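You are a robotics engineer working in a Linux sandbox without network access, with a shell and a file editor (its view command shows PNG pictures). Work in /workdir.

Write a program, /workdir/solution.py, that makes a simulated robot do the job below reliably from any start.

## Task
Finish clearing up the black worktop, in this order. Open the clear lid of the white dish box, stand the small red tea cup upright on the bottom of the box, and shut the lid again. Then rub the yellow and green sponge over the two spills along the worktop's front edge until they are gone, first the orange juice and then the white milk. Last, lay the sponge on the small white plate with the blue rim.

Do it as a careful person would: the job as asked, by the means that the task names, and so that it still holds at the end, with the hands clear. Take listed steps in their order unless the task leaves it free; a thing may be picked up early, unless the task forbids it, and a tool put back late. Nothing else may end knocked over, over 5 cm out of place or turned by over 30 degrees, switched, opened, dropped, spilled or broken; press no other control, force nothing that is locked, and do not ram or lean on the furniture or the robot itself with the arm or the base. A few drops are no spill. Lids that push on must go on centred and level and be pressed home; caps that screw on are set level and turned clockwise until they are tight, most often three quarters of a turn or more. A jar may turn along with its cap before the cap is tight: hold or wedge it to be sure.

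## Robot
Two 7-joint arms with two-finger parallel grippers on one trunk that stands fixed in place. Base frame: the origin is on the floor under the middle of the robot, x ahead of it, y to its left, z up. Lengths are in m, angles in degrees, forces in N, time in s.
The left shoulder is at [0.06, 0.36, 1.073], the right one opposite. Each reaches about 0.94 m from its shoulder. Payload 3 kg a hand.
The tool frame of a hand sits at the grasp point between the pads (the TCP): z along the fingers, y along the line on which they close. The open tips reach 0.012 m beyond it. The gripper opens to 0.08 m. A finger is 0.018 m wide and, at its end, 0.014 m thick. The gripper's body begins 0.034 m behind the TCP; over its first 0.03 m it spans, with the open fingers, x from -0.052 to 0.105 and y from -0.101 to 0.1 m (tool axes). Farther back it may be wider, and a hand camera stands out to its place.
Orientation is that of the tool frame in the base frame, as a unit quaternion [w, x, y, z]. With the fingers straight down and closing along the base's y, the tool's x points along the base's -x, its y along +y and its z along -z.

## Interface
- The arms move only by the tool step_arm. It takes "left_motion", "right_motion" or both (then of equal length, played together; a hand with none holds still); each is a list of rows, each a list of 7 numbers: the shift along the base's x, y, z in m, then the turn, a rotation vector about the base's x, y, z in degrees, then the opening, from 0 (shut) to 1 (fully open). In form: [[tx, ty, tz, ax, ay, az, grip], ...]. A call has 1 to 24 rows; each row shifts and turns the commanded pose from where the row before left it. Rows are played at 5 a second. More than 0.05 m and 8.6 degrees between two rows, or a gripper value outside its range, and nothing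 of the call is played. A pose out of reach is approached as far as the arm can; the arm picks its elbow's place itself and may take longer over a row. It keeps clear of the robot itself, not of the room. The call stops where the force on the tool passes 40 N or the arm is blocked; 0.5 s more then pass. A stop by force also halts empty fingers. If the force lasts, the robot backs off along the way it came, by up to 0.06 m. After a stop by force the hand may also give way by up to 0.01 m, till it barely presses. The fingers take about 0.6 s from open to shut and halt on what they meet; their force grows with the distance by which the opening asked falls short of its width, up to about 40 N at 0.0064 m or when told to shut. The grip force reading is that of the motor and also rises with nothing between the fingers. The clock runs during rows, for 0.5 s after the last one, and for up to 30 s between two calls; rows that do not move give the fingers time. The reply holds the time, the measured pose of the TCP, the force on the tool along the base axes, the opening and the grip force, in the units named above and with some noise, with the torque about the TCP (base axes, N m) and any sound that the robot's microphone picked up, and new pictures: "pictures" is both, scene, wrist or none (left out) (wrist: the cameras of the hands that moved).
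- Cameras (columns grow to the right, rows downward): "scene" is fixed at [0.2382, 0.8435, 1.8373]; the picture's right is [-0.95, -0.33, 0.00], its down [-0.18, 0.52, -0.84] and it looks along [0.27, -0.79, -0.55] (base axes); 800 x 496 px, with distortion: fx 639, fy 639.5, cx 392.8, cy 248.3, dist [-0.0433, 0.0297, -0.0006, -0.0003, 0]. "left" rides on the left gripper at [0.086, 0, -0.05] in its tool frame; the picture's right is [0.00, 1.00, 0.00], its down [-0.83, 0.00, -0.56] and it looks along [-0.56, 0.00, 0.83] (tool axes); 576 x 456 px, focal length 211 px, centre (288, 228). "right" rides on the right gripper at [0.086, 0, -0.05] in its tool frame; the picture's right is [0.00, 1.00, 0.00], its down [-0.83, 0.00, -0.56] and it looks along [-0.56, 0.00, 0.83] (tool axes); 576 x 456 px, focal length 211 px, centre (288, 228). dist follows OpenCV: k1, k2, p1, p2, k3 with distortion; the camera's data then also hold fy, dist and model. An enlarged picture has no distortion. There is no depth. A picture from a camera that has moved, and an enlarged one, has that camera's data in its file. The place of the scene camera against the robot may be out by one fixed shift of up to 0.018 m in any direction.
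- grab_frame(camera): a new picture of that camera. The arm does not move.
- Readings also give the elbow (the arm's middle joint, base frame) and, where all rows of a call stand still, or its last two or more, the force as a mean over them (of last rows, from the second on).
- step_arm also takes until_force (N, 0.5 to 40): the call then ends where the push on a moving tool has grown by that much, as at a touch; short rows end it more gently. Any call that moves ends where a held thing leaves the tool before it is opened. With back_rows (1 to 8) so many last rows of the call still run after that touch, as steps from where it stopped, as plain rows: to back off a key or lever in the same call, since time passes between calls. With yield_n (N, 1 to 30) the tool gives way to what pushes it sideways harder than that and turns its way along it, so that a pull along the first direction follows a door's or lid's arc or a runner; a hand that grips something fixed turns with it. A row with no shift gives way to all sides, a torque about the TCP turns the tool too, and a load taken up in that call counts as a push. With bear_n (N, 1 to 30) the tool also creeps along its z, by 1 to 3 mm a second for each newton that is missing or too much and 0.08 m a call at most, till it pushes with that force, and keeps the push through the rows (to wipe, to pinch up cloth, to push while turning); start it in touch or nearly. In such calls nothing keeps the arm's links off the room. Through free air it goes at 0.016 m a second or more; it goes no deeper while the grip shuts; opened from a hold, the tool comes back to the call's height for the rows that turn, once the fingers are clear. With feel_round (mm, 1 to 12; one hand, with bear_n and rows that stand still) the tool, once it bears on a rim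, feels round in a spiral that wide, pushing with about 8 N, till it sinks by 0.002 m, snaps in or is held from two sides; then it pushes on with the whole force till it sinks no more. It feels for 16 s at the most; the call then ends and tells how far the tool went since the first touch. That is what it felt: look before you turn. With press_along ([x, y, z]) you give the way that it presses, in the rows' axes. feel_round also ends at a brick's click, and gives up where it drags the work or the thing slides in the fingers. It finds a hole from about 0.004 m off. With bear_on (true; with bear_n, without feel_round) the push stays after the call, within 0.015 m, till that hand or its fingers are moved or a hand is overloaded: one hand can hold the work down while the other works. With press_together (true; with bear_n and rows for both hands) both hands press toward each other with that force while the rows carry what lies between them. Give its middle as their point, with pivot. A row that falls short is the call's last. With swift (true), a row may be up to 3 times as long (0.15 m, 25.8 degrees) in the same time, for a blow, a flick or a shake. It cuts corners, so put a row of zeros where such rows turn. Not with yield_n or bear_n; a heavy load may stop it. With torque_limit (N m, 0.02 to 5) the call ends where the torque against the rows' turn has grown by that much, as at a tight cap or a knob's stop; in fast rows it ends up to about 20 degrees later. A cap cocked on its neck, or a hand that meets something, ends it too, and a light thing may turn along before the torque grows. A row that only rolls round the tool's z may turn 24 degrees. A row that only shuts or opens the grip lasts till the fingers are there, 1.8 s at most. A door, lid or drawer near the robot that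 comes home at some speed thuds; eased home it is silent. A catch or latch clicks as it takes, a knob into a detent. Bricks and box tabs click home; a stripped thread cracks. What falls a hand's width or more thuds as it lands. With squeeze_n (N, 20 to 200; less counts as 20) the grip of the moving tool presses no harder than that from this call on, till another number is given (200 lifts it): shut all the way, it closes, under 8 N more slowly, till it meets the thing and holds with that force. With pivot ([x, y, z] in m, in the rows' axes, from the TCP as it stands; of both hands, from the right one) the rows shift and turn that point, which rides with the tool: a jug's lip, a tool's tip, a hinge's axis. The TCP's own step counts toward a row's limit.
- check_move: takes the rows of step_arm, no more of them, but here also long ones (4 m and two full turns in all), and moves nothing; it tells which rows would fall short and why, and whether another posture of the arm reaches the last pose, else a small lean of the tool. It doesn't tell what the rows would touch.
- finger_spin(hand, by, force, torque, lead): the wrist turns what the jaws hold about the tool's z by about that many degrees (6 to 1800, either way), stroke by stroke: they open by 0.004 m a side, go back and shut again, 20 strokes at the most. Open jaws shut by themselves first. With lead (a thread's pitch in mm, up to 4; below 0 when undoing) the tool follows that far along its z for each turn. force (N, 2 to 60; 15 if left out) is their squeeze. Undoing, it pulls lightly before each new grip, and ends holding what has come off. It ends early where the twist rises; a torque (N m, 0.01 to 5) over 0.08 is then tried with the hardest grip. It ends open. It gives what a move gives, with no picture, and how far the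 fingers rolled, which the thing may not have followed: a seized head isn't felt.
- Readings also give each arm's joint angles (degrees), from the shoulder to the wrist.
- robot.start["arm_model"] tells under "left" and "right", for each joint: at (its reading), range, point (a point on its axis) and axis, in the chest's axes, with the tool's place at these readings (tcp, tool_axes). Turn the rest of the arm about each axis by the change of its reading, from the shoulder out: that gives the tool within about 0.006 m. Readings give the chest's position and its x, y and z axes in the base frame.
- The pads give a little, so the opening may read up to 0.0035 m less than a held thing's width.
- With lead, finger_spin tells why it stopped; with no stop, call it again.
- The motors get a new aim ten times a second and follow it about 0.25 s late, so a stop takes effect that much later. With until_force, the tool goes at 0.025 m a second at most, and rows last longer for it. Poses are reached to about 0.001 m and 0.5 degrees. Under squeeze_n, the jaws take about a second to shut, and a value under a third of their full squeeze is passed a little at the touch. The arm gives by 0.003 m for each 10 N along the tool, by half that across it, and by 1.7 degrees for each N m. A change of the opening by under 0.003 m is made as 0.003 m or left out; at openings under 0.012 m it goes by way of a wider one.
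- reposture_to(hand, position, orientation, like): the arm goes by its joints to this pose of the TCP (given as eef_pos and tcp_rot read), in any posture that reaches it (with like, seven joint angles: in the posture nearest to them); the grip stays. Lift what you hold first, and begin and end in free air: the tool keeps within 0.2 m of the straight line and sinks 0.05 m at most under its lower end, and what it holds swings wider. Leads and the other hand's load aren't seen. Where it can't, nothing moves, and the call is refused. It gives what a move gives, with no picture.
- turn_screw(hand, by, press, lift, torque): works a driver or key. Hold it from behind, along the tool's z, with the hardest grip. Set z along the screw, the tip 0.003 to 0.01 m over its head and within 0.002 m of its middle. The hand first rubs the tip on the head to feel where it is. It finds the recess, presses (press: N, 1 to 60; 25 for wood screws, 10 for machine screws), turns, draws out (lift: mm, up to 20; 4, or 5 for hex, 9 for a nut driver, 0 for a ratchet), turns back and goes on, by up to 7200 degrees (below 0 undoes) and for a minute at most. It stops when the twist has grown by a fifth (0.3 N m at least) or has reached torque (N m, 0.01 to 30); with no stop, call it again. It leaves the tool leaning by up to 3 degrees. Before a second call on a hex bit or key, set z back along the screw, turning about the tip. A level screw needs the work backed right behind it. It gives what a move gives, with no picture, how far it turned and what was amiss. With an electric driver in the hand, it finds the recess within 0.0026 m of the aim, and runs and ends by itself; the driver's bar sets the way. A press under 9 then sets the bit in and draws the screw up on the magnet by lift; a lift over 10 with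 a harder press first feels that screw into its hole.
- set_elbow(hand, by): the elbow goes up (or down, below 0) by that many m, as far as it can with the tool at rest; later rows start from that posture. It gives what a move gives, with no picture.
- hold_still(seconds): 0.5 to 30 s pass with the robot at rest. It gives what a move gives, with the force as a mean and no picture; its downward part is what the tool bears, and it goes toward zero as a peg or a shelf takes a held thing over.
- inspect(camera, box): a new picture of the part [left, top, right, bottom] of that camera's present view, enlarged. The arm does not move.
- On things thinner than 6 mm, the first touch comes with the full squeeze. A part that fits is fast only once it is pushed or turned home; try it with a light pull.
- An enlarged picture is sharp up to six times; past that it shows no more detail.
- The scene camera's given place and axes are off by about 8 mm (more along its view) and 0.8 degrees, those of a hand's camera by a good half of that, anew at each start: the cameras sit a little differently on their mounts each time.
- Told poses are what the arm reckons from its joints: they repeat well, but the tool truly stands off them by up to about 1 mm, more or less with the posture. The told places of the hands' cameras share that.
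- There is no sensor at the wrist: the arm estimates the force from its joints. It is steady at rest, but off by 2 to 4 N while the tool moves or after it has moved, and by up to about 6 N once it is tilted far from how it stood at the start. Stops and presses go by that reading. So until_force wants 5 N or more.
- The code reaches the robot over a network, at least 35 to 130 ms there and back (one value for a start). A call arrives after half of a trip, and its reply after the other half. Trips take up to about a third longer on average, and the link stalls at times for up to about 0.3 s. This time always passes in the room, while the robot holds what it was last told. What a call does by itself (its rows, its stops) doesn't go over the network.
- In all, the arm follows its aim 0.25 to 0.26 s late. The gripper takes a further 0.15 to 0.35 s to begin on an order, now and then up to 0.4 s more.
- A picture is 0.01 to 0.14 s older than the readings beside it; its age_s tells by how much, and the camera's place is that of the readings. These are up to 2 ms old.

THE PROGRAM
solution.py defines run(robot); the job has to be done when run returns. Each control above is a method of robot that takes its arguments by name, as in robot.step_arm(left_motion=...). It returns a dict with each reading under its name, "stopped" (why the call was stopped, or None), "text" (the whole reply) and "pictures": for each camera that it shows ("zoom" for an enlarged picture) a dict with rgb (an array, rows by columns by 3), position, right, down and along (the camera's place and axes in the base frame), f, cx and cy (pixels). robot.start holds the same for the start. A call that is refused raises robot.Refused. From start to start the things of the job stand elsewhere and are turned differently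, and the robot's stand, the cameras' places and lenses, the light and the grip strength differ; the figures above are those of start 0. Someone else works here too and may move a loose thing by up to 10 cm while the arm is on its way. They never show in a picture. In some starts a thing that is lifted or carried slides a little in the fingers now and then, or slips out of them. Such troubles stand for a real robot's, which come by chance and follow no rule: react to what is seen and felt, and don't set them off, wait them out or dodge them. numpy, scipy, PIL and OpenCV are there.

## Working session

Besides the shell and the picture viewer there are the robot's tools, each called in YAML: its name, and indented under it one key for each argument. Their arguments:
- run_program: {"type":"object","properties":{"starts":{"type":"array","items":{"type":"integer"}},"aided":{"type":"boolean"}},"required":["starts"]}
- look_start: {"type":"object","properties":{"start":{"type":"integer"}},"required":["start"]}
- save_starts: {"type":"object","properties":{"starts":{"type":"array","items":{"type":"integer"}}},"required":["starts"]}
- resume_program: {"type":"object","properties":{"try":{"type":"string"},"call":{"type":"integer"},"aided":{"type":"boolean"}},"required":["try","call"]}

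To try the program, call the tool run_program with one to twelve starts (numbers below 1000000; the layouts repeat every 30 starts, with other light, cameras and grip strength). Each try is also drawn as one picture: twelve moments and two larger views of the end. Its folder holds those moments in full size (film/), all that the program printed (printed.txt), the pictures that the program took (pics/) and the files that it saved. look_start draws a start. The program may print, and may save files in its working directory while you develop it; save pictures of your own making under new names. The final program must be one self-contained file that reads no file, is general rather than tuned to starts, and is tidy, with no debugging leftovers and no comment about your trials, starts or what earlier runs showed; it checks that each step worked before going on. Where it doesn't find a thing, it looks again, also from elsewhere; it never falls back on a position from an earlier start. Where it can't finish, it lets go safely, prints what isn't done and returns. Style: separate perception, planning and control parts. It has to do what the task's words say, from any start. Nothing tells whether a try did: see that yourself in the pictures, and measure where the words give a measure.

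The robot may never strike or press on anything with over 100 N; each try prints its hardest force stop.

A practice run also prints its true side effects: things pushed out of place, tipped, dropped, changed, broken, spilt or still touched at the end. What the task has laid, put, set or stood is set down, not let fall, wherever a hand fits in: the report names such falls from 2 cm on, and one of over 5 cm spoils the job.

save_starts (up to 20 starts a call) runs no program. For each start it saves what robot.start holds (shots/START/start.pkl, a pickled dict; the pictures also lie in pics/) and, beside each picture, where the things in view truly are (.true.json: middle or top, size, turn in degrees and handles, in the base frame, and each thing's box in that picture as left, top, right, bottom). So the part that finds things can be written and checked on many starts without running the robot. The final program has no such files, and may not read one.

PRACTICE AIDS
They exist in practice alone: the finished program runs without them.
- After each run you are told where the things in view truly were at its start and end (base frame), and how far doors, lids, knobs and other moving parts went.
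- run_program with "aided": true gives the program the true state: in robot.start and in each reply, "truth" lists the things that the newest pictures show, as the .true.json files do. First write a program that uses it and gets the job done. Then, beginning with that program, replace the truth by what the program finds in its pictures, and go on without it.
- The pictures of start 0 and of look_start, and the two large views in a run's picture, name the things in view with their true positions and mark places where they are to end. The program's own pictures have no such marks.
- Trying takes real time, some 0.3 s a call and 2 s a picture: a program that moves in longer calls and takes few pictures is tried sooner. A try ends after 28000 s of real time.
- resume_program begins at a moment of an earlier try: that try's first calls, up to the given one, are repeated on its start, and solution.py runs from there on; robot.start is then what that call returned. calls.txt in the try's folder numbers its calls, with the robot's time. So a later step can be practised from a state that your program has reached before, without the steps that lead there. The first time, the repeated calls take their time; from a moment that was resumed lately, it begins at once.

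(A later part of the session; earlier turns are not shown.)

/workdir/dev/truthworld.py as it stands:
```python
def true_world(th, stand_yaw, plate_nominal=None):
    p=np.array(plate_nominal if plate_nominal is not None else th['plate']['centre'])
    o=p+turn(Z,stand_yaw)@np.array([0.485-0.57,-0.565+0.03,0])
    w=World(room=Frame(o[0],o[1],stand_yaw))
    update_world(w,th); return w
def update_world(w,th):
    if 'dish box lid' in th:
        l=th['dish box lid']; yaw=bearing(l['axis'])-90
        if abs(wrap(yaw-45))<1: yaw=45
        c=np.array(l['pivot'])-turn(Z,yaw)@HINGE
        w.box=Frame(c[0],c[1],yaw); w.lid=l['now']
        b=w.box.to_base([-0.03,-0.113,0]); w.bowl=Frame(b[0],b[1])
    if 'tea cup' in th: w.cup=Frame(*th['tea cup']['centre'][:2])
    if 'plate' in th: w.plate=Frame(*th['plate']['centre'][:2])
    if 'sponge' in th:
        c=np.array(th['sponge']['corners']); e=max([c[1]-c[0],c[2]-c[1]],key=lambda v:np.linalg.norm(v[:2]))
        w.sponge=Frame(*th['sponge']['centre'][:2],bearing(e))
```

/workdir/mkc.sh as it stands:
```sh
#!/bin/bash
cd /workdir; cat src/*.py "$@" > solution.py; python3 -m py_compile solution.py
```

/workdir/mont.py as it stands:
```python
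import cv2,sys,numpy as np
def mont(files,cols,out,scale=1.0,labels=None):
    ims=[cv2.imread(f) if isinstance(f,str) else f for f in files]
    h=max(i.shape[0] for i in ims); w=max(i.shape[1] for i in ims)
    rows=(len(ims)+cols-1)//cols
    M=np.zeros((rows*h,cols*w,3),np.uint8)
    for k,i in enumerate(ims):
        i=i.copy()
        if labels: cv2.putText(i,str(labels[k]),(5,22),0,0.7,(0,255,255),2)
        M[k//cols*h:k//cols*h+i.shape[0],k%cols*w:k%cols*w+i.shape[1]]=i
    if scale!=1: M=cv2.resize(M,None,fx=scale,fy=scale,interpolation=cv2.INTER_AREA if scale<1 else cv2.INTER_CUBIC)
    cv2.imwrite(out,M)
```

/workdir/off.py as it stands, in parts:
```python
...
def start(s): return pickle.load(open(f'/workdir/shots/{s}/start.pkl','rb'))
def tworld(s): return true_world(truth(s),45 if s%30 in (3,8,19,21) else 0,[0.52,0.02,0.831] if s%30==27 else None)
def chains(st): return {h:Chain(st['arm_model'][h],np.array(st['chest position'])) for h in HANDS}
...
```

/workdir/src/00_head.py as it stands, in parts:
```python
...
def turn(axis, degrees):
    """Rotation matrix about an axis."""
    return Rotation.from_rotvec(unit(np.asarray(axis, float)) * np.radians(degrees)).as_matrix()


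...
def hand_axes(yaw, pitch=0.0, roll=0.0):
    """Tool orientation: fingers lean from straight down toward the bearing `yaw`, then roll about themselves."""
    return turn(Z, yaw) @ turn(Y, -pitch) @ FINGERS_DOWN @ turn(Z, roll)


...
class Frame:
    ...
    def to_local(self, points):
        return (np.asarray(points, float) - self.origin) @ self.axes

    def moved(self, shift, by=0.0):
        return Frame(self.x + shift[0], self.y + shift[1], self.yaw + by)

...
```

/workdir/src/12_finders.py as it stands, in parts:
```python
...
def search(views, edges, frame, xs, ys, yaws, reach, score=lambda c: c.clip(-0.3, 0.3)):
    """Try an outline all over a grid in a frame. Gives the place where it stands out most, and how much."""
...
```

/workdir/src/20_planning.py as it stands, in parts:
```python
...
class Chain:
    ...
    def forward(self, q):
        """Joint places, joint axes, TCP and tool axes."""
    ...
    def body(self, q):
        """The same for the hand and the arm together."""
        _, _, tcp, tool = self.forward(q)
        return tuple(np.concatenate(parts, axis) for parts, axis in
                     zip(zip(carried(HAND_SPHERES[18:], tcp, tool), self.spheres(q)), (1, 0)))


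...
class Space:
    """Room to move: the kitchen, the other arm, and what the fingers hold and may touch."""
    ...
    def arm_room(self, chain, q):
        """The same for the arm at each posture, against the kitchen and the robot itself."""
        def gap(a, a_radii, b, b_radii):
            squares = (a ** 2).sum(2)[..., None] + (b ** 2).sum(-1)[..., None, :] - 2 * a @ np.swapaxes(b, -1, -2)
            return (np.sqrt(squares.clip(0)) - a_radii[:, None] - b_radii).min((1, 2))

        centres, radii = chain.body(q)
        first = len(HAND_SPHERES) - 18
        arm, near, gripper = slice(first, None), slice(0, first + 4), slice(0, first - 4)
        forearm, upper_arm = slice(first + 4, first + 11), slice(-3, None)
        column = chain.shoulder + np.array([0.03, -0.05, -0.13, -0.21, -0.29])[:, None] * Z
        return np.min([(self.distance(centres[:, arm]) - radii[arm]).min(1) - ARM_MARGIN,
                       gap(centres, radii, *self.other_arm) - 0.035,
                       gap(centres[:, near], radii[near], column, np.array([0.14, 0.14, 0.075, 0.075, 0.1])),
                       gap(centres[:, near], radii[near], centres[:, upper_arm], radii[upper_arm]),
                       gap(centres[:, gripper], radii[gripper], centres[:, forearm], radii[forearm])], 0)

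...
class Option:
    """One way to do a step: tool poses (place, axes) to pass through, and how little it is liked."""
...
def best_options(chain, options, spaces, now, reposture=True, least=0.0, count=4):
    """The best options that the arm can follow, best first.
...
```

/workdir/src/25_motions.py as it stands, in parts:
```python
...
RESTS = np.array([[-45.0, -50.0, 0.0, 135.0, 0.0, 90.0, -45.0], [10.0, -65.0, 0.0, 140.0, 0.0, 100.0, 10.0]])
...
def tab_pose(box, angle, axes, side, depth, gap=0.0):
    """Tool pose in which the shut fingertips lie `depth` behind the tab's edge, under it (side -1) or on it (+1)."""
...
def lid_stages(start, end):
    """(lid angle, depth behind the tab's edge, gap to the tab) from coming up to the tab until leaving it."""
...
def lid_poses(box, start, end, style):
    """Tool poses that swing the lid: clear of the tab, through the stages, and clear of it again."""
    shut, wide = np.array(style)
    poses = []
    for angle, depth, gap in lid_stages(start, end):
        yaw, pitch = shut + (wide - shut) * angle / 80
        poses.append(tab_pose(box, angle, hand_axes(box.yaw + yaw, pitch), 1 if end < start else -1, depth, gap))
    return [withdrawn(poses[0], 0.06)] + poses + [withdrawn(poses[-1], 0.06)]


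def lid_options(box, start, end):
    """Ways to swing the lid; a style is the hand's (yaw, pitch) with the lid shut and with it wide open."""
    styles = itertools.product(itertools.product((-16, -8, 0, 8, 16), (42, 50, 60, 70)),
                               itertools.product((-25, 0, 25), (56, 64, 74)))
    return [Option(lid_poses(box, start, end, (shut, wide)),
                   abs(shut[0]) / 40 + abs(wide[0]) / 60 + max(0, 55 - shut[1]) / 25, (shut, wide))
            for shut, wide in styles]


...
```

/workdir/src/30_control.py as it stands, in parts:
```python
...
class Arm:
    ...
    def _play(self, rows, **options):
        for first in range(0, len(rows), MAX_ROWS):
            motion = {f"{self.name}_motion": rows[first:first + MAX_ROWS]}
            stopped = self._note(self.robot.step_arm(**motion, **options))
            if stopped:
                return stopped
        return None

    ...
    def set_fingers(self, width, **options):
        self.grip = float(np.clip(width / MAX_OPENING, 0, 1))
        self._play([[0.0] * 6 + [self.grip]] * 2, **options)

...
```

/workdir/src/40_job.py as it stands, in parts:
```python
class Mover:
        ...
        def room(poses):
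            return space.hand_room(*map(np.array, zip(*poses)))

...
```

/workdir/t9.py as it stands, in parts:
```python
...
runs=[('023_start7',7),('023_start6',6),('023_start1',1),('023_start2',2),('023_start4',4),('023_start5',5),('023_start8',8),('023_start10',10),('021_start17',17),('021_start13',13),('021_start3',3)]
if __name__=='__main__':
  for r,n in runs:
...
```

```bash
cd /workdir && cat > t10.py <<'E'
from off import *
import sys
def lidtest(n,dx=0,dy=0,verbose=True):
    st=start(n); ch=chains(st); T=tworld(n); T.box=T.box.moved((dx,dy))
    h='left' if n in (3,8,19,21) else 'right'; o='left' if h=='right' else 'right'
    c,r=ch[o].body(RESTS[0]); other=(c[0],r); out=[]
    for s,e in ((0.,76.),(76.,0.)):
        angles=[s]+[a for a,_,_ in lid_stages(s,e)]+[e]
        spaces=[Space(replace(T,lid=a),other,0.0,("lid","rim")) for a in angles]
        b=best_options(ch[h],lid_options(T.box,s,e),spaces,np.array([4,-46,0,129,0,81,5.]),least=-0.003,count=1000)
        out.append((len(b),b and (b[0].note,round(b[0].cost,1),round(b[0].clearance,4),b[0].posture.round())))
    return out
if __name__=='__main__':
  for n in (13,22):
    for dx in (-0.005,0,0.005): print(n,dx,*lidtest(n,dx),sep='\n   ')
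E
python3 t10.py; sed -i 's/\[0.14, 0.14, 0.075, 0.075, 0.1\]/[0.115, 0.1, 0.075, 0.075, 0.1]/' src/20_planning.py; python3 t10.py; grep -n "swing_lid" -B4 -A8 runs/021_start13/log.txt | cut -c1-200
```

```text
13
   -0.005
   (0, [])
   (10, (((-8, 50), (25, 56)), 4.4, 0.005, array([-44.,  -9.,  44., 106.,  44.,  34., -48.])))
13
   0
   (0, [])
   (23, (((-8, 50), (25, 56)), 4.4, 0.005, array([-44.,  -8.,  44., 105.,  43.,  33., -47.])))
13
   0.005
   (0, [])
   (24, (((16, 50), (0, 64)), 4.5, 0.0022, array([ 50.,  -9., -44., 113., -39.,  13.,  35.])))
22
   -0.005
   (0, [])
   (10, (((-8, 50), (25, 56)), 4.4, 0.005, array([-44.,  -9.,  44., 106.,  44.,  34., -48.])))
22
   0
   (0, [])
   (23, (((-8, 50), (25, 56)), 4.4, 0.005, array([-44.,  -8.,  44., 105.,  43.,  33., -47.])))
22
   0.005
   (0, [])
   (24, (((16, 50), (0, 64)), 4.5, 0.0022, array([ 50.,  -9., -44., 113., -39.,  13.,  35.])))
13
   -0.005
   (0, [])
   (31, (((-16, 42), (0, 56)), 3.6, 0.0077, array([ 54., -11., -45., 109., -32.,  26.,  29.])))
13
   0
   (0, [])
   (56, (((-16, 42), (0, 56)), 3.4, 0.0077, array([ 54.,  -9., -45., 108., -30.,  26.,  28.])))
13
   0.005
   (6, (((16, 50), (0, 56)), 5.4, 0.0056, array([   4.,  -39.,   23.,  170.,  122.,    5., -108.])))
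   (68, (((-16, 42), (0, 56)), 3.2, 0.0077, array([ 54.,  -8., -45., 107., -28.,  25.,  27.])))
22
   -0.005
   (0, [])
   (31, (((-16, 42), (0, 56)), 3.6, 0.0077, array([ 54., -11., -45., 109., -32.,  26.,  29.])))
22
   0
   (0, [])
   (55, (((-16, 42), (0, 56)), 3.4, 0.0077, array([ 54.,  -9., -45., 108., -30.,  26.,  28.])))
22
   0.005
   (6, (((16, 50), (0, 56)), 5.4, 0.0056, array([   4.,  -39.,   23.,  170.,  122.,    5., -108.])))
   (69, (((-16, 42), (0, 56)), 3.2, 0.0077, array([ 54.,  -8., -45., 107., -28.,  25.,  27.])))
21-10 18.9 reposture_to right {} [0.3989, -0.2026, 1.417] F [-3.2, 0.6, -1.3] w 0.0 17.6 q [-0.9, -58.1, 7.5, 140.0, 67.1, 51.7, -55.6]  {}
22-11 20.3 reposture_to right {} [0.4675, -0.2198, 1.2401] F [-2.3, 0.5, -0.7] w 0.0 17.2 q [1.8, -48.7, 14.9, 154.8, 92.4, 28.2, -79.2]  {}
23-12 21.7 reposture_to right {} [0.4131, -0.2989, 1.025] F [-0.8, 1.9, -1.4] w 0.0 17.5 q [1.8, -40.2, 25.2, 170.2, 116.7, 6.7, -101.3]  {}
24-13 22.5 step_arm right {} [0.4129, -0.2979, 1.0246] F [-0.9, 1.2, -1.6] w 0.0 17.8 q [2.1, -40.1, 25.0, 170.1, 116.4, 6.5, -100.9]  {}
25:   view 1 swing_lid<open_lid
26-       refine_box Frame(x=0.6402020304758347, y=-0.28902945567510735, yaw=0.13087998660984954)
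27-15 24.0 step_arm right {} [0.4598, -0.2857, 0.9867] F [-0.5, 1.5, -2.7] w 0.0 18.0 q [-21.5, -27.4, 42.8, 160.4, 136.2, 14.8, -122.0]  {}
28-16 29.4 step_arm right {} [0.5316, -0.2863, 1.173] F [-2.7, 1.1, -5.2] w 0.0 17.5 q [6.6, -28.0, 15.9, 148.2, 92.0, -6.2, -80.0]  {}
29-17 33.9 step_arm right {} [0.6854, -0.2867, 1.2905] F [-0.9, 0.9, -2.1] w 0.0 17.8 q [-34.1, -9.9, 48.2, 122.9, 56.4, -10.3, -44.7]  {}
30-18 35.9 step_arm right {} [0.7167, -0.2864, 1.2985] F [-1.9, -0.3, -1.5] w 0.0 17.8 q [-64.2, -7.9, 75.9, 118.8, 44.8, -11.2, -33.2]  {}
31-19 37.3 step_arm right {} [0.6482, -0.2874, 1.3127] F [-1.4, -0.3, -0.9] w 0.0 17.5 q [-25.6, -17.6, 39.2, 128.1, 56.5, -9.0, -41.7]  {}
32-20 38.9 step_arm right {} [0.6479, -0.2872, 1.3132] F [-1.2, 0.0, 0.1] w 0.0796 0.1 q [-25.7, -17.6, 39.3, 128.1, 56.4, -8.9, -41.6]  {}
33-21 41.1 reposture_to right {} [0.5484, -0.2452, 1.3298] F [-0.9, 0.5, -3.2] w 0.0796 0.1 q [-26.6, -39.1, 30.3, 129.6, 39.3, 41.5, -25.9]  {}
--
80-57 91.5 step_arm right {} [0.3468, -0.2848, 1.3049] F [-1.9, 1.4, -2.7] w 0.0 1.0 q [15.1, -53.5, 1.5, 132.7, -3.3, 85.4, 16.0]  {}
81-58 95.6 reposture_to right {} [0.5607, -0.3067, 1.3334] F [-0.9, 1.7, -2.3] w 0.0 1.3 q [34.6, -30.1, -22.2, 119.5, -13.8, 55.1, 19.9]  {}
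82-59 97.1 reposture_to right {} [0.7235, -0.2858, 1.3456] F [-1.5, 1.4, -0.6] w 0.0 1.7 q [51.3, -6.7, -43.1, 106.6, -24.1, 24.6, 23.4]  {}
83-60 97.9 step_arm right {} [0.7234, -0.2855, 1.345] F [-2.4, 1.8, -1.0] w 0.0 1.0 q [51.3, -6.6, -43.0, 106.7, -24.2, 24.4, 23.5]  {}
84:   view 10 swing_lid<shut_lid
85-       find_lid 76.49545742746902
86-62 99.7 step_arm right {} [0.7659, -0.286, 1.3104] F [-2.3, 1.5, -1.4] w 0.0 1.2 q [49.5, 4.0, -44.8, 103.2, -9.1, 19.1, 14.2]  {}
87-63 105.1 step_arm right {} [0.5441, -0.2863, 1.1935] F [-0.5, 0.4, 0.5] w 0.0 0.8 q [36.0, -34.2, -24.2, 145.2, -60.2, 31.8, 62.5]  {}
88-64 108.5 step_arm right {} [0.4745, -0.2858, 1.0573] F [-0.4, 1.8, -1.3] w 0.0 1.1 q [28.7, -34.1, -19.9, 161.6, -74.6, 27.5, 84.9]  {}
89-65 110.5 step_arm right {} [0.4696, -0.2857, 1.0282] F [-0.9, 0.2, 6.4] w 0.0 0.8 q [27.0, -30.3, -19.3, 162.5, -79.9, 24.7, 92.0]  {}
90-66 112.7 step_arm right {} [0.4312, -0.2745, 1.082] F [-1.1, 1.4, -0.3] w 0.0 1.4 q [31.5, -46.6, -15.5, 166.6, -62.7, 37.1, 77.9]  {}
91-67 115.0 step_arm right {} [0.4306, -0.2747, 1.0821] F [-1.0, 1.2, -0.3] w 0.0799 0.1 q [31.5, -47.0, -15.5, 166.8, -62.5, 37.2, 77.7]  {}
92-68 116.5 reposture_to right {} [0.4299, -0.3065, 1.2029] F [-0.7, 0.4, -1.5] w 0.0799 0.1 q [33.2, -50.6, -12.0, 149.4, -38.5, 62.3, 52.8]  {}
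```

```bash
cd /workdir && sed -i 's/\[0.115, 0.1, 0.075, 0.075, 0.1\]/[0.14, 0.14, 0.075, 0.075, 0.1]/' src/20_planning.py && python3 - <<'E'
def sub(f,a,b,n=1):
    s=open(f).read(); assert s.count(a)>=1,(f,a); open(f,'w').write(s.replace(a,b) if n==0 else s.replace(a,b,n))
f='src/25_motions.py'
sub(f,'''        yaw, pitch = shut + (wide - shut) * angle / 80
        poses.append(tab_pose(box, angle, hand_axes(box.yaw + yaw, pitch), 1 if end < start else -1, depth, gap))''',
'''        bank, yaw, pitch = shut + (wide - shut) * angle / 80
        axes = box.axes @ turn(X, bank) @ hand_axes(yaw, pitch)
        poses.append(tab_pose(box, angle, axes, 1 if end < start else -1, depth, gap))''')
sub(f,'''    """Ways to swing the lid; a style is the hand's (yaw, pitch) with the lid shut and with it wide open."""
    styles = itertools.product(itertools.product((-16, -8, 0, 8, 16), (42, 50, 60, 70)),
                               itertools.product((-25, 0, 25), (56, 64, 74)))
    return [Option(lid_poses(box, start, end, (shut, wide)),
                   abs(shut[0]) / 40 + abs(wide[0]) / 60 + max(0, 55 - shut[1]) / 25, (shut, wide))
            for shut, wide in styles]''','''    """Ways to swing the lid; a style is the hand's (bank, yaw, pitch) with the lid shut and with it wide open."""
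    styles = itertools.product(itertools.product((-45, -25, 0, 25, 45), (-14, 0, 14), (42, 52, 66)),
                               itertools.product([0], (-25, 0, 25), (56, 68)))
    return [Option(lid_poses(box, start, end, (shut, wide)),
                   abs(shut[0]) / 30 + abs(shut[1]) / 40 + abs(wide[1]) / 60 + max(0, 55 - shut[2]) / 25, (shut, wide))
            for shut, wide in styles]''')
E
cat > t11.py <<'E'
from t10 import *
for n in (13,0,1,2,5,3,11):
    for dx in (-0.005,0.005) if n in (13,0) else (0,):
        t=time.time(); print(n,dx,*lidtest(n,dx),round(time.time()-t,1),sep='\n   ')
E
python3 t11.py
```

```text
13
   -0.005
   (10, (((-45, -14, 42), (0, 25, 68)), 7.0, -0.0, array([  4., -28.,  40., 164., -65.,  55.,  85.])))
   (112, (((-25, -14, 42), (0, 0, 56)), 3.5, 0.0073, array([ 30.,  -8., -22., 110., -24.,  25.,  24.])))
   5.7
13
   0.005
   (26, (((-45, 0, 42), (0, 0, 68)), 6.5, -0.0008, array([ 69., -32., -31., 165., -85.,  72.,  76.])))
   (166, (((0, 0, 52), (0, 25, 56)), 3.3, 0.0049, array([-44.,  -6.,  45., 104.,  42.,  33., -47.])))
   7.1
0
   -0.005
   (725, (((0, 0, 42), (0, 25, 56)), 2.5, 0.0087, array([ -6., -11.,  14., 159.,  16., -10.,  -9.])))
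   (769, (((0, 14, 52), (0, 0, 56)), 2.1, 0.0075, array([ 2., 20., -0., 75., -2., 29.,  2.])))
   9.0
0
   0.005
   (711, (((0, 0, 42), (0, 25, 68)), 2.4, 0.0093, array([ -5.,  -9.,  16., 156.,  30., -10., -21.])))
   (723, (((0, 14, 52), (0, 0, 56)), 2.1, 0.0075, array([ 2., 23., -0., 71., -2., 30.,  2.])))
   7.9
1
   0
   (299, (((-25, 14, 42), (0, 0, 56)), 4.3, 0.0058, array([ 41., -34., -31., 164., -85.,  32.,  58.])))
   (730, (((0, 0, 42), (0, 0, 56)), 2.2, 0.0079, array([ 39.,   3., -33.,  99.,  -9.,  24.,  13.])))
   7.2
2
   0
   (162, (((0, 14, 52), (0, 0, 56)), 3.9, 0.0078, array([ -13.,  -33.,   24.,  165.,  122.,   15., -117.])))
   (618, (((0, 14, 52), (0, 0, 56)), 2.3, 0.0075, array([-47.,   2.,  50., 101.,  -6.,  22.,   6.])))
   6.7
5
   0
   (649, (((0, 0, 42), (0, 0, 68)), 2.4, 0.0094, array([-11., -19.,   8., 166., -27., -10.,  26.])))
   (834, (((0, 0, 42), (0, 0, 56)), 2.0, 0.0079, array([ 2., 11., -0., 88., -4., 26.,  4.])))
   8.9
3
   0
   (1000, (((0, 0, 52), (0, 0, 56)), 1.5, 0.0127, array([-68., -49.,  92., 135.,  -2.,  27.,  79.])))
   (785, (((0, 0, 52), (0, 0, 56)), 2.2, 0.0076, array([ 52.,  33., -70.,  75.,  -6.,  47.,  45.])))
   10.6
11
   0
   (677, (((0, 0, 42), (0, 0, 56)), 2.7, 0.0094, array([-35., -13.,  38., 156., -32.,  -9.,  39.])))
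   (652, (((0, 0, 42), (0, 0, 56)), 2.1, 0.0079, array([ 6., 23., -0., 71., -9., 32., 11.])))
   6.7
```

```bash
cd /workdir && cat > t11.py <<'E'
from off import *
import re
def sv(ch,Q):
    joints,hinges,tcp,tool=ch.forward(Q)
    jac=np.concatenate([np.cross(hinges,tcp[:,None]-joints),hinges*0.2],2)
    return np.linalg.svd(jac,compute_uv=False)[:,-1]
chs=chains(start(13)); ch=chs['right']
Q=np.array([[57,1.4,-61.3,166,-71,-2.2,67.1],[58.4,1.6,-61,165.8,-70.7,-1.9,68.6],[54.7,-27.1,-57.2,169.1,-64.4,24.7,57],[58.3,-7.2,-61.5,167.2,-68.9,6,64.4],[101.3,-2.5,-99.9,172.5,-9.3,-6.6,-4.4],[60,-7.2,-69.9,169.1,-54,1.1,28.7],[132.2,26.5,-115.3,165.5,64.8,25.6,-56.8],[26,-19,-24,172,-38,14,39],[39,-21,-40,171,-51,17,48]])
print(sv(ch,Q).round(4)*1000)
rows=[]
for f in sorted(glob.glob('runs/02[135]_start*/log.txt')):
    for l in open(f):
        m=re.search(r'^(\d+) [\d.]+ step_arm (\w+) .* q (\[.*?\])',l)
        if m: q=np.array(eval(m.group(3))); rows.append((sv(chs[m.group(2)],q[None])[0],f[5:16],m.group(1),q))
rows.sort(key=lambda r:r[0]); print(np.percentile([r[0] for r in rows],[1,5,10,25,50])*1000)
for r in rows[:25]: print(round(r[0]*1000,1),*r[1:])
E
python3 t11.py
```

```text
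[14.3 14.7 61.4 28.3  6.3 24.5 64.5 47.  50.8]
[14.152 22.145 27.058 44.791 68.911]
6.3 021_start13 119 [101.3  -2.5 -99.9 172.5  -9.3  -6.6  -4.4]
6.8 023_start5/ 17 [ 16.7   0.6 -21.5 112.3 -45.6  -7.6  44.1]
6.8 023_start5/ 16 [ 16.7   0.6 -21.6 112.2 -45.8  -7.6  44.4]
7.1 021_start13 120 [ 108.    -3.  -106.2  171.5   -1.3   -5.8  -12.1]
7.3 021_start13 16 [  6.6 -28.   15.9 148.2  92.   -6.2 -80. ]
7.8 021_start13 121 [ 122.5   -3.3 -119.3  170.     3.5   -5.3  -15.5]
8.9 025_start48 106 [ 14.9   9.7 -35.3 157.5 -64.5  -7.5  61. ]
11.1 021_start17 13 [-11.2   4.1  21.3 147.2  31.9 -14.9 -24.6]
11.3 023_start5/ 14 [  3.5   7.2  -5.6 108.1 -27.5  -6.4  27.5]
12.0 025_start42 60 [-36.  -10.5  35.6 150.1 -51.9  -6.5  55.4]
12.1 025_start37 111 [-37.5   5.   42.9 165.1  19.4  -2.7 -29.6]
12.1 023_start1/ 61 [ -9.  -16.3   7.  154.7 -76.3  -3.3  75.4]
12.3 025_start44 106 [  6.4   5.8 -16.1 162.7  -8.4  -2.3  14.4]
12.4 025_start48 10 [  9.5 -25.9  18.3 166.7  72.8  -6.1 -54. ]
12.5 021_start13 17 [-34.1  -9.9  48.2 122.9  56.4 -10.3 -44.7]
12.6 023_start1/ 113 [  6.5   6.2 -17.3 162.6 -15.2  -2.8  19.5]
12.6 023_start4/ 105 [  5.    5.9 -15.8 162.3 -15.6  -2.   19.9]
12.9 025_start45 59 [-40.2 -10.9  39.9 150.2 -50.6  -7.2  54.5]
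14.3 021_start13 110 [ 57.    1.4 -61.3 166.  -71.   -2.2  67.1]
14.3 025_start44 11 [  8.1 -27.1  19.8 167.9  71.1  -5.5 -51.7]
14.4 021_start17 11 [-10.8  -9.9  21.4 154.3  33.   -7.7 -22.7]
14.7 025_start46 62 [  2.7 -15.9  -5.5 153.7 -82.7  -1.2  79.7]
14.7 021_start13 109 [ 58.4   1.6 -61.  165.8 -70.7  -1.9  68.6]
15.3 025_start37 113 [-23.2   6.7  26.6 161.5  11.5  -1.3 -23.4]
15.8 025_start48 105 [ 44.8   8.3 -44.9 156.7 -76.3  -1.   92.6]
```

```bash
cd /workdir && sed -i 's/\[0.14, 0.14, 0.075, 0.075, 0.1\]/[0.12, 0.12, 0.075, 0.075, 0.1]/' src/20_planning.py && cat > t11.py <<'E'
from t10 import *
for n in (13,2):
    for dx in (-0.015,-0.007,0,0.005):
        t=time.time(); print(n,dx,*lidtest(n,dx)[:1],round(time.time()-t,1))
E
python3 t11.py
```

```text
13 -0.015 (17, (((-45, -14, 42), (0, 25, 68)), 7.0, -0.0, array([  5., -30.,  40., 166., -63.,  55.,  84.]))) 6.9
13 -0.007 (42, (((-45, -14, 52), (0, 25, 56)), 6.6, 0.0045, array([ 78., -26., -31., 168., -90.,  84.,  99.]))) 7.2
13 0 (54, (((-45, -14, 52), (0, 25, 68)), 6.1, 0.0055, array([ 78., -25., -32., 168., -91.,  84.,  99.]))) 4.9
13 0.005 (60, (((-45, -14, 52), (0, 25, 68)), 6.1, 0.0055, array([ 78., -25., -33., 167., -92.,  83.,  99.]))) 6.1
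2 -0.015 (121, (((0, 14, 52), (0, 0, 56)), 4.0, 0.0078, array([ -11.,  -36.,   23.,  168.,  121.,   15., -114.]))) 5.0
2 -0.007 (172, (((0, 14, 52), (0, 0, 56)), 3.8, 0.0078, array([ -12.,  -34.,   24.,  166.,  122.,   15., -115.]))) 5.3
2 0 (187, (((0, 14, 52), (0, 0, 56)), 3.9, 0.0078, array([ -13.,  -33.,   24.,  165.,  122.,   15., -117.]))) 5.0
2 0.005 (231, (((0, 0, 42), (0, 25, 68)), 3.9, 0.0093, array([  2., -26.,  19., 168.,  65.,  -7., -44.]))) 5.6
```

```bash
cd /workdir && python3 - <<'E'
from off import *
for n in (9,25):
    T=tworld(n); print(n,T.room,T.room.to_local(T.box.origin),T.box.yaw,'cup',T.room.to_local(T.cup.origin),'sponge',T.room.to_local(T.sponge.origin),T.sponge.yaw,'bowl',T.bowl and T.box.to_local(T.bowl.origin))
ims=[cv2.imread(f'shots/{n}/pics/000_{c}.png') for n in (9,25) for c in ('scene','right')]
ims=[cv2.resize(i,None,fx=560/i.shape[0],fy=560/i.shape[0]) for i in ims]
cv2.imwrite('v/a.png',np.concatenate([np.concatenate(ims[:2],1),np.concatenate(ims[2:],1)],0))
E
ls runs; head -50 dev/e4.py dev/e5.py
```

```text
9 Frame(x=np.float64(0.385), y=np.float64(-0.5149999999999999), yaw=0) [0.343 0.23  0.   ] -182.86240522611178 cup [0.077 0.268 0.   ] sponge [0.255 0.56  0.   ] -179.3634064240365 bowl [-0.03  -0.113  0.   ]
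25 Frame(x=np.float64(0.43500000000000005), y=np.float64(-0.5149999999999999), yaw=0) [0.434 0.257 0.   ] -1.1457628381751022 cup [0.064 0.275 0.   ] sponge [0.214 0.554 0.   ] 90.0 bowl [-0.03  -0.113  0.   ]
003_start0
004_start0
005_start0
006_start0
007_start0
008_start7
009_start20
010_start20
011_start12
012_start10
013_start10
014_start10
015_start10
016_start10
017_start12
018_start12
018_start13
018_start17
018_start3
019_start3
020_start13
021_start13
021_start17
021_start3
022_start13
023_start1
023_start10
023_start2
023_start4
023_start5
023_start6
023_start7
023_start8
024_start13
025_start37
025_start40
025_start41
025_start42
025_start43
025_start44
025_start45
025_start46
025_start48
025_start49
==> dev/e4.py <==
def project(pic,P):
    d=np.atleast_2d(P)-pic['position']; z=d@pic['along']
    return np.stack([pic['cx']+pic['f']*(d@pic['right'])/z,pic['cy']+pic['f']*(d@pic['down'])/z],-1)
def run(robot):
    rd=dict(robot.start); a=Arm(robot,'right',rd); a.grip=0.035/0.08
    K=lambda x,y,z: np.array([x,y,z])
    R=hand_axes(0,14)
    pic=robot.grab_frame(camera='left')['pictures']['left']; u,v=project(pic,K(0.55,-0.27,0.82))[0]
    def look(tag):
        r=robot.inspect(camera='left',box=[int(u-100),int(v-80),int(u+100),int(v+80)]); r2=robot.grab_frame(camera='right')
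        print(tag,rd['time'],a.pose[0],a.force,a.width,rd['right_gripper_force'],[(t['centre'],t['top_z']) for t in r2['truth'] if t['name']=='sponge'])
    z=0.838
    up=lambda: a.go([raised(a.aim,0.03),(K(0.52,-0.50,0.95),R)])
    a.go([(K(0.55,-0.40,0.9),R),(K(0.55,-0.40,z),R)],0.02); up(); look('dab')
    robot.hold_still(seconds=10); look('10 s')
    robot.hold_still(seconds=20); look('30 s')
    for y0,y1 in ((-0.44,-0.35),(-0.21,-0.155)):
        a.go([(K(0.535,y0,0.9),R),(K(0.535,y0,z),R)],0.02)
        print(a.move([(K(x,y,z),R) for x,y in ((0.535,y1),(0.535,y0),(0.535,y1),(0.57,y1),(0.57,y0),(0.57,y1),(0.57,y0))],0.03,bear_n=6)); a.aim=a.pose; print(a.pose[0],a.force)
        up(); look('wiped')
    robot.hold_still(seconds=20); look('20 s')
    a.go([(K(0.53,-0.2,0.93),R),(K(0.56,-0.03,0.92),R)]); look('over plate')
    a.go([(K(0.57,-0.03,0.86),R)],0.02)
    print(a.move([(K(0.57,-0.03,0.835),R)],0.004,until_force=5)); look('touch')
    a.set_fingers(0.075); a.go([raised(a.aim,0.08)],0.02); look('released')

==> dev/e5.py <==
def run(robot):
    s=Aid(robot); s.park(s.idle); a=s.main; w=s.w
    a.set_fingers(0); st=0; end=76
    ang=[st,st]+list(lid_angles(st,end))+[end,end]
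    o=best_options(a.chain,lid_options(w.box,st,end),[s.space(a,0,('lid','rim'),lid=x) for x in ang],a.joints,least=-0.003)[0]
    print(o.note); a.take_posture(o.posture,s.space(a,0))
    a.go(o.poses[:2],0.02); box=w.box; R=o.poses[2][1]
    def rep(tag):
        r=robot.grab_frame(camera='right'); s.th.update({t['name']:t for t in r['truth']}); update_world(w,s.th)
        p=r['pictures']['right']; Rt=a.pose[1]
        print(tag,a.pose[0],a.force,'lid',w.lid,'box',round(w.box.x,4),'cam',(Rt.T@(p['position']-a.pose[0])).round(4),(Rt.T@p['along']).round(4))
    rep('ready')
    for an,d in ((0,0.009),(2,0.009),(4,0.009),(6,0.009),(8,0.009),(8,0.012),(8,0.015),(8,0.018),(8,0.021),(12,0.02),(16,0.02)):
        a.move([tab_pose(box,an,R,-1,d)],0.004); rep((an,d))
    print(list(robot.grab_frame(camera='right').keys()))
```

View /workdir/v/a.png

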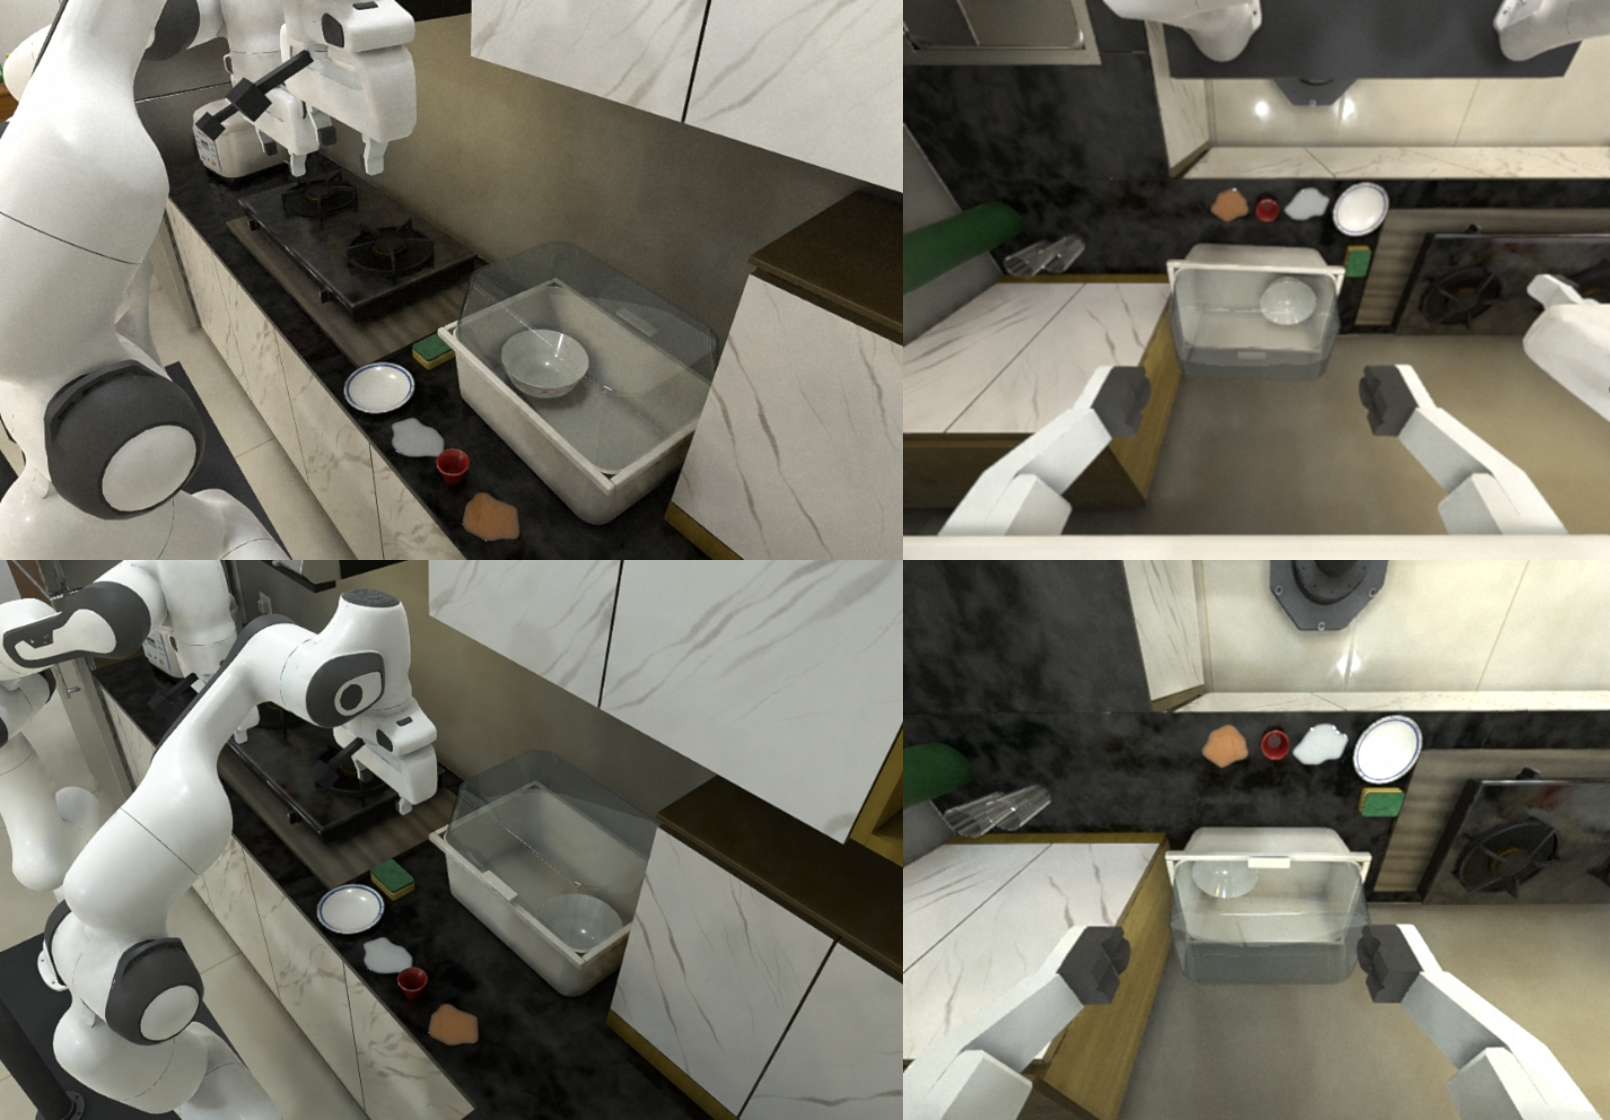

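```bash
cd /workdir && python3 - <<'E'
def sub(f,a,b,n=1):
    s=open(f).read(); assert s.count(a)>=1,(f,a); open(f,'w').write(s.replace(a,b) if n==0 else s.replace(a,b,n))
sub('src/30_control.py','''        self._play([[0.0] * 6 + [self.grip]] * 2, **options)''','''        rows = [[0.0] * 6 + [self.grip]] * 2
        if self._play(rows, **options):  # a soft thing that gives way ends the call before the fingers have settled
            self._play(rows * 3)''')
E
./mkc.sh dev/spy.py
```

```text
(no output)
```

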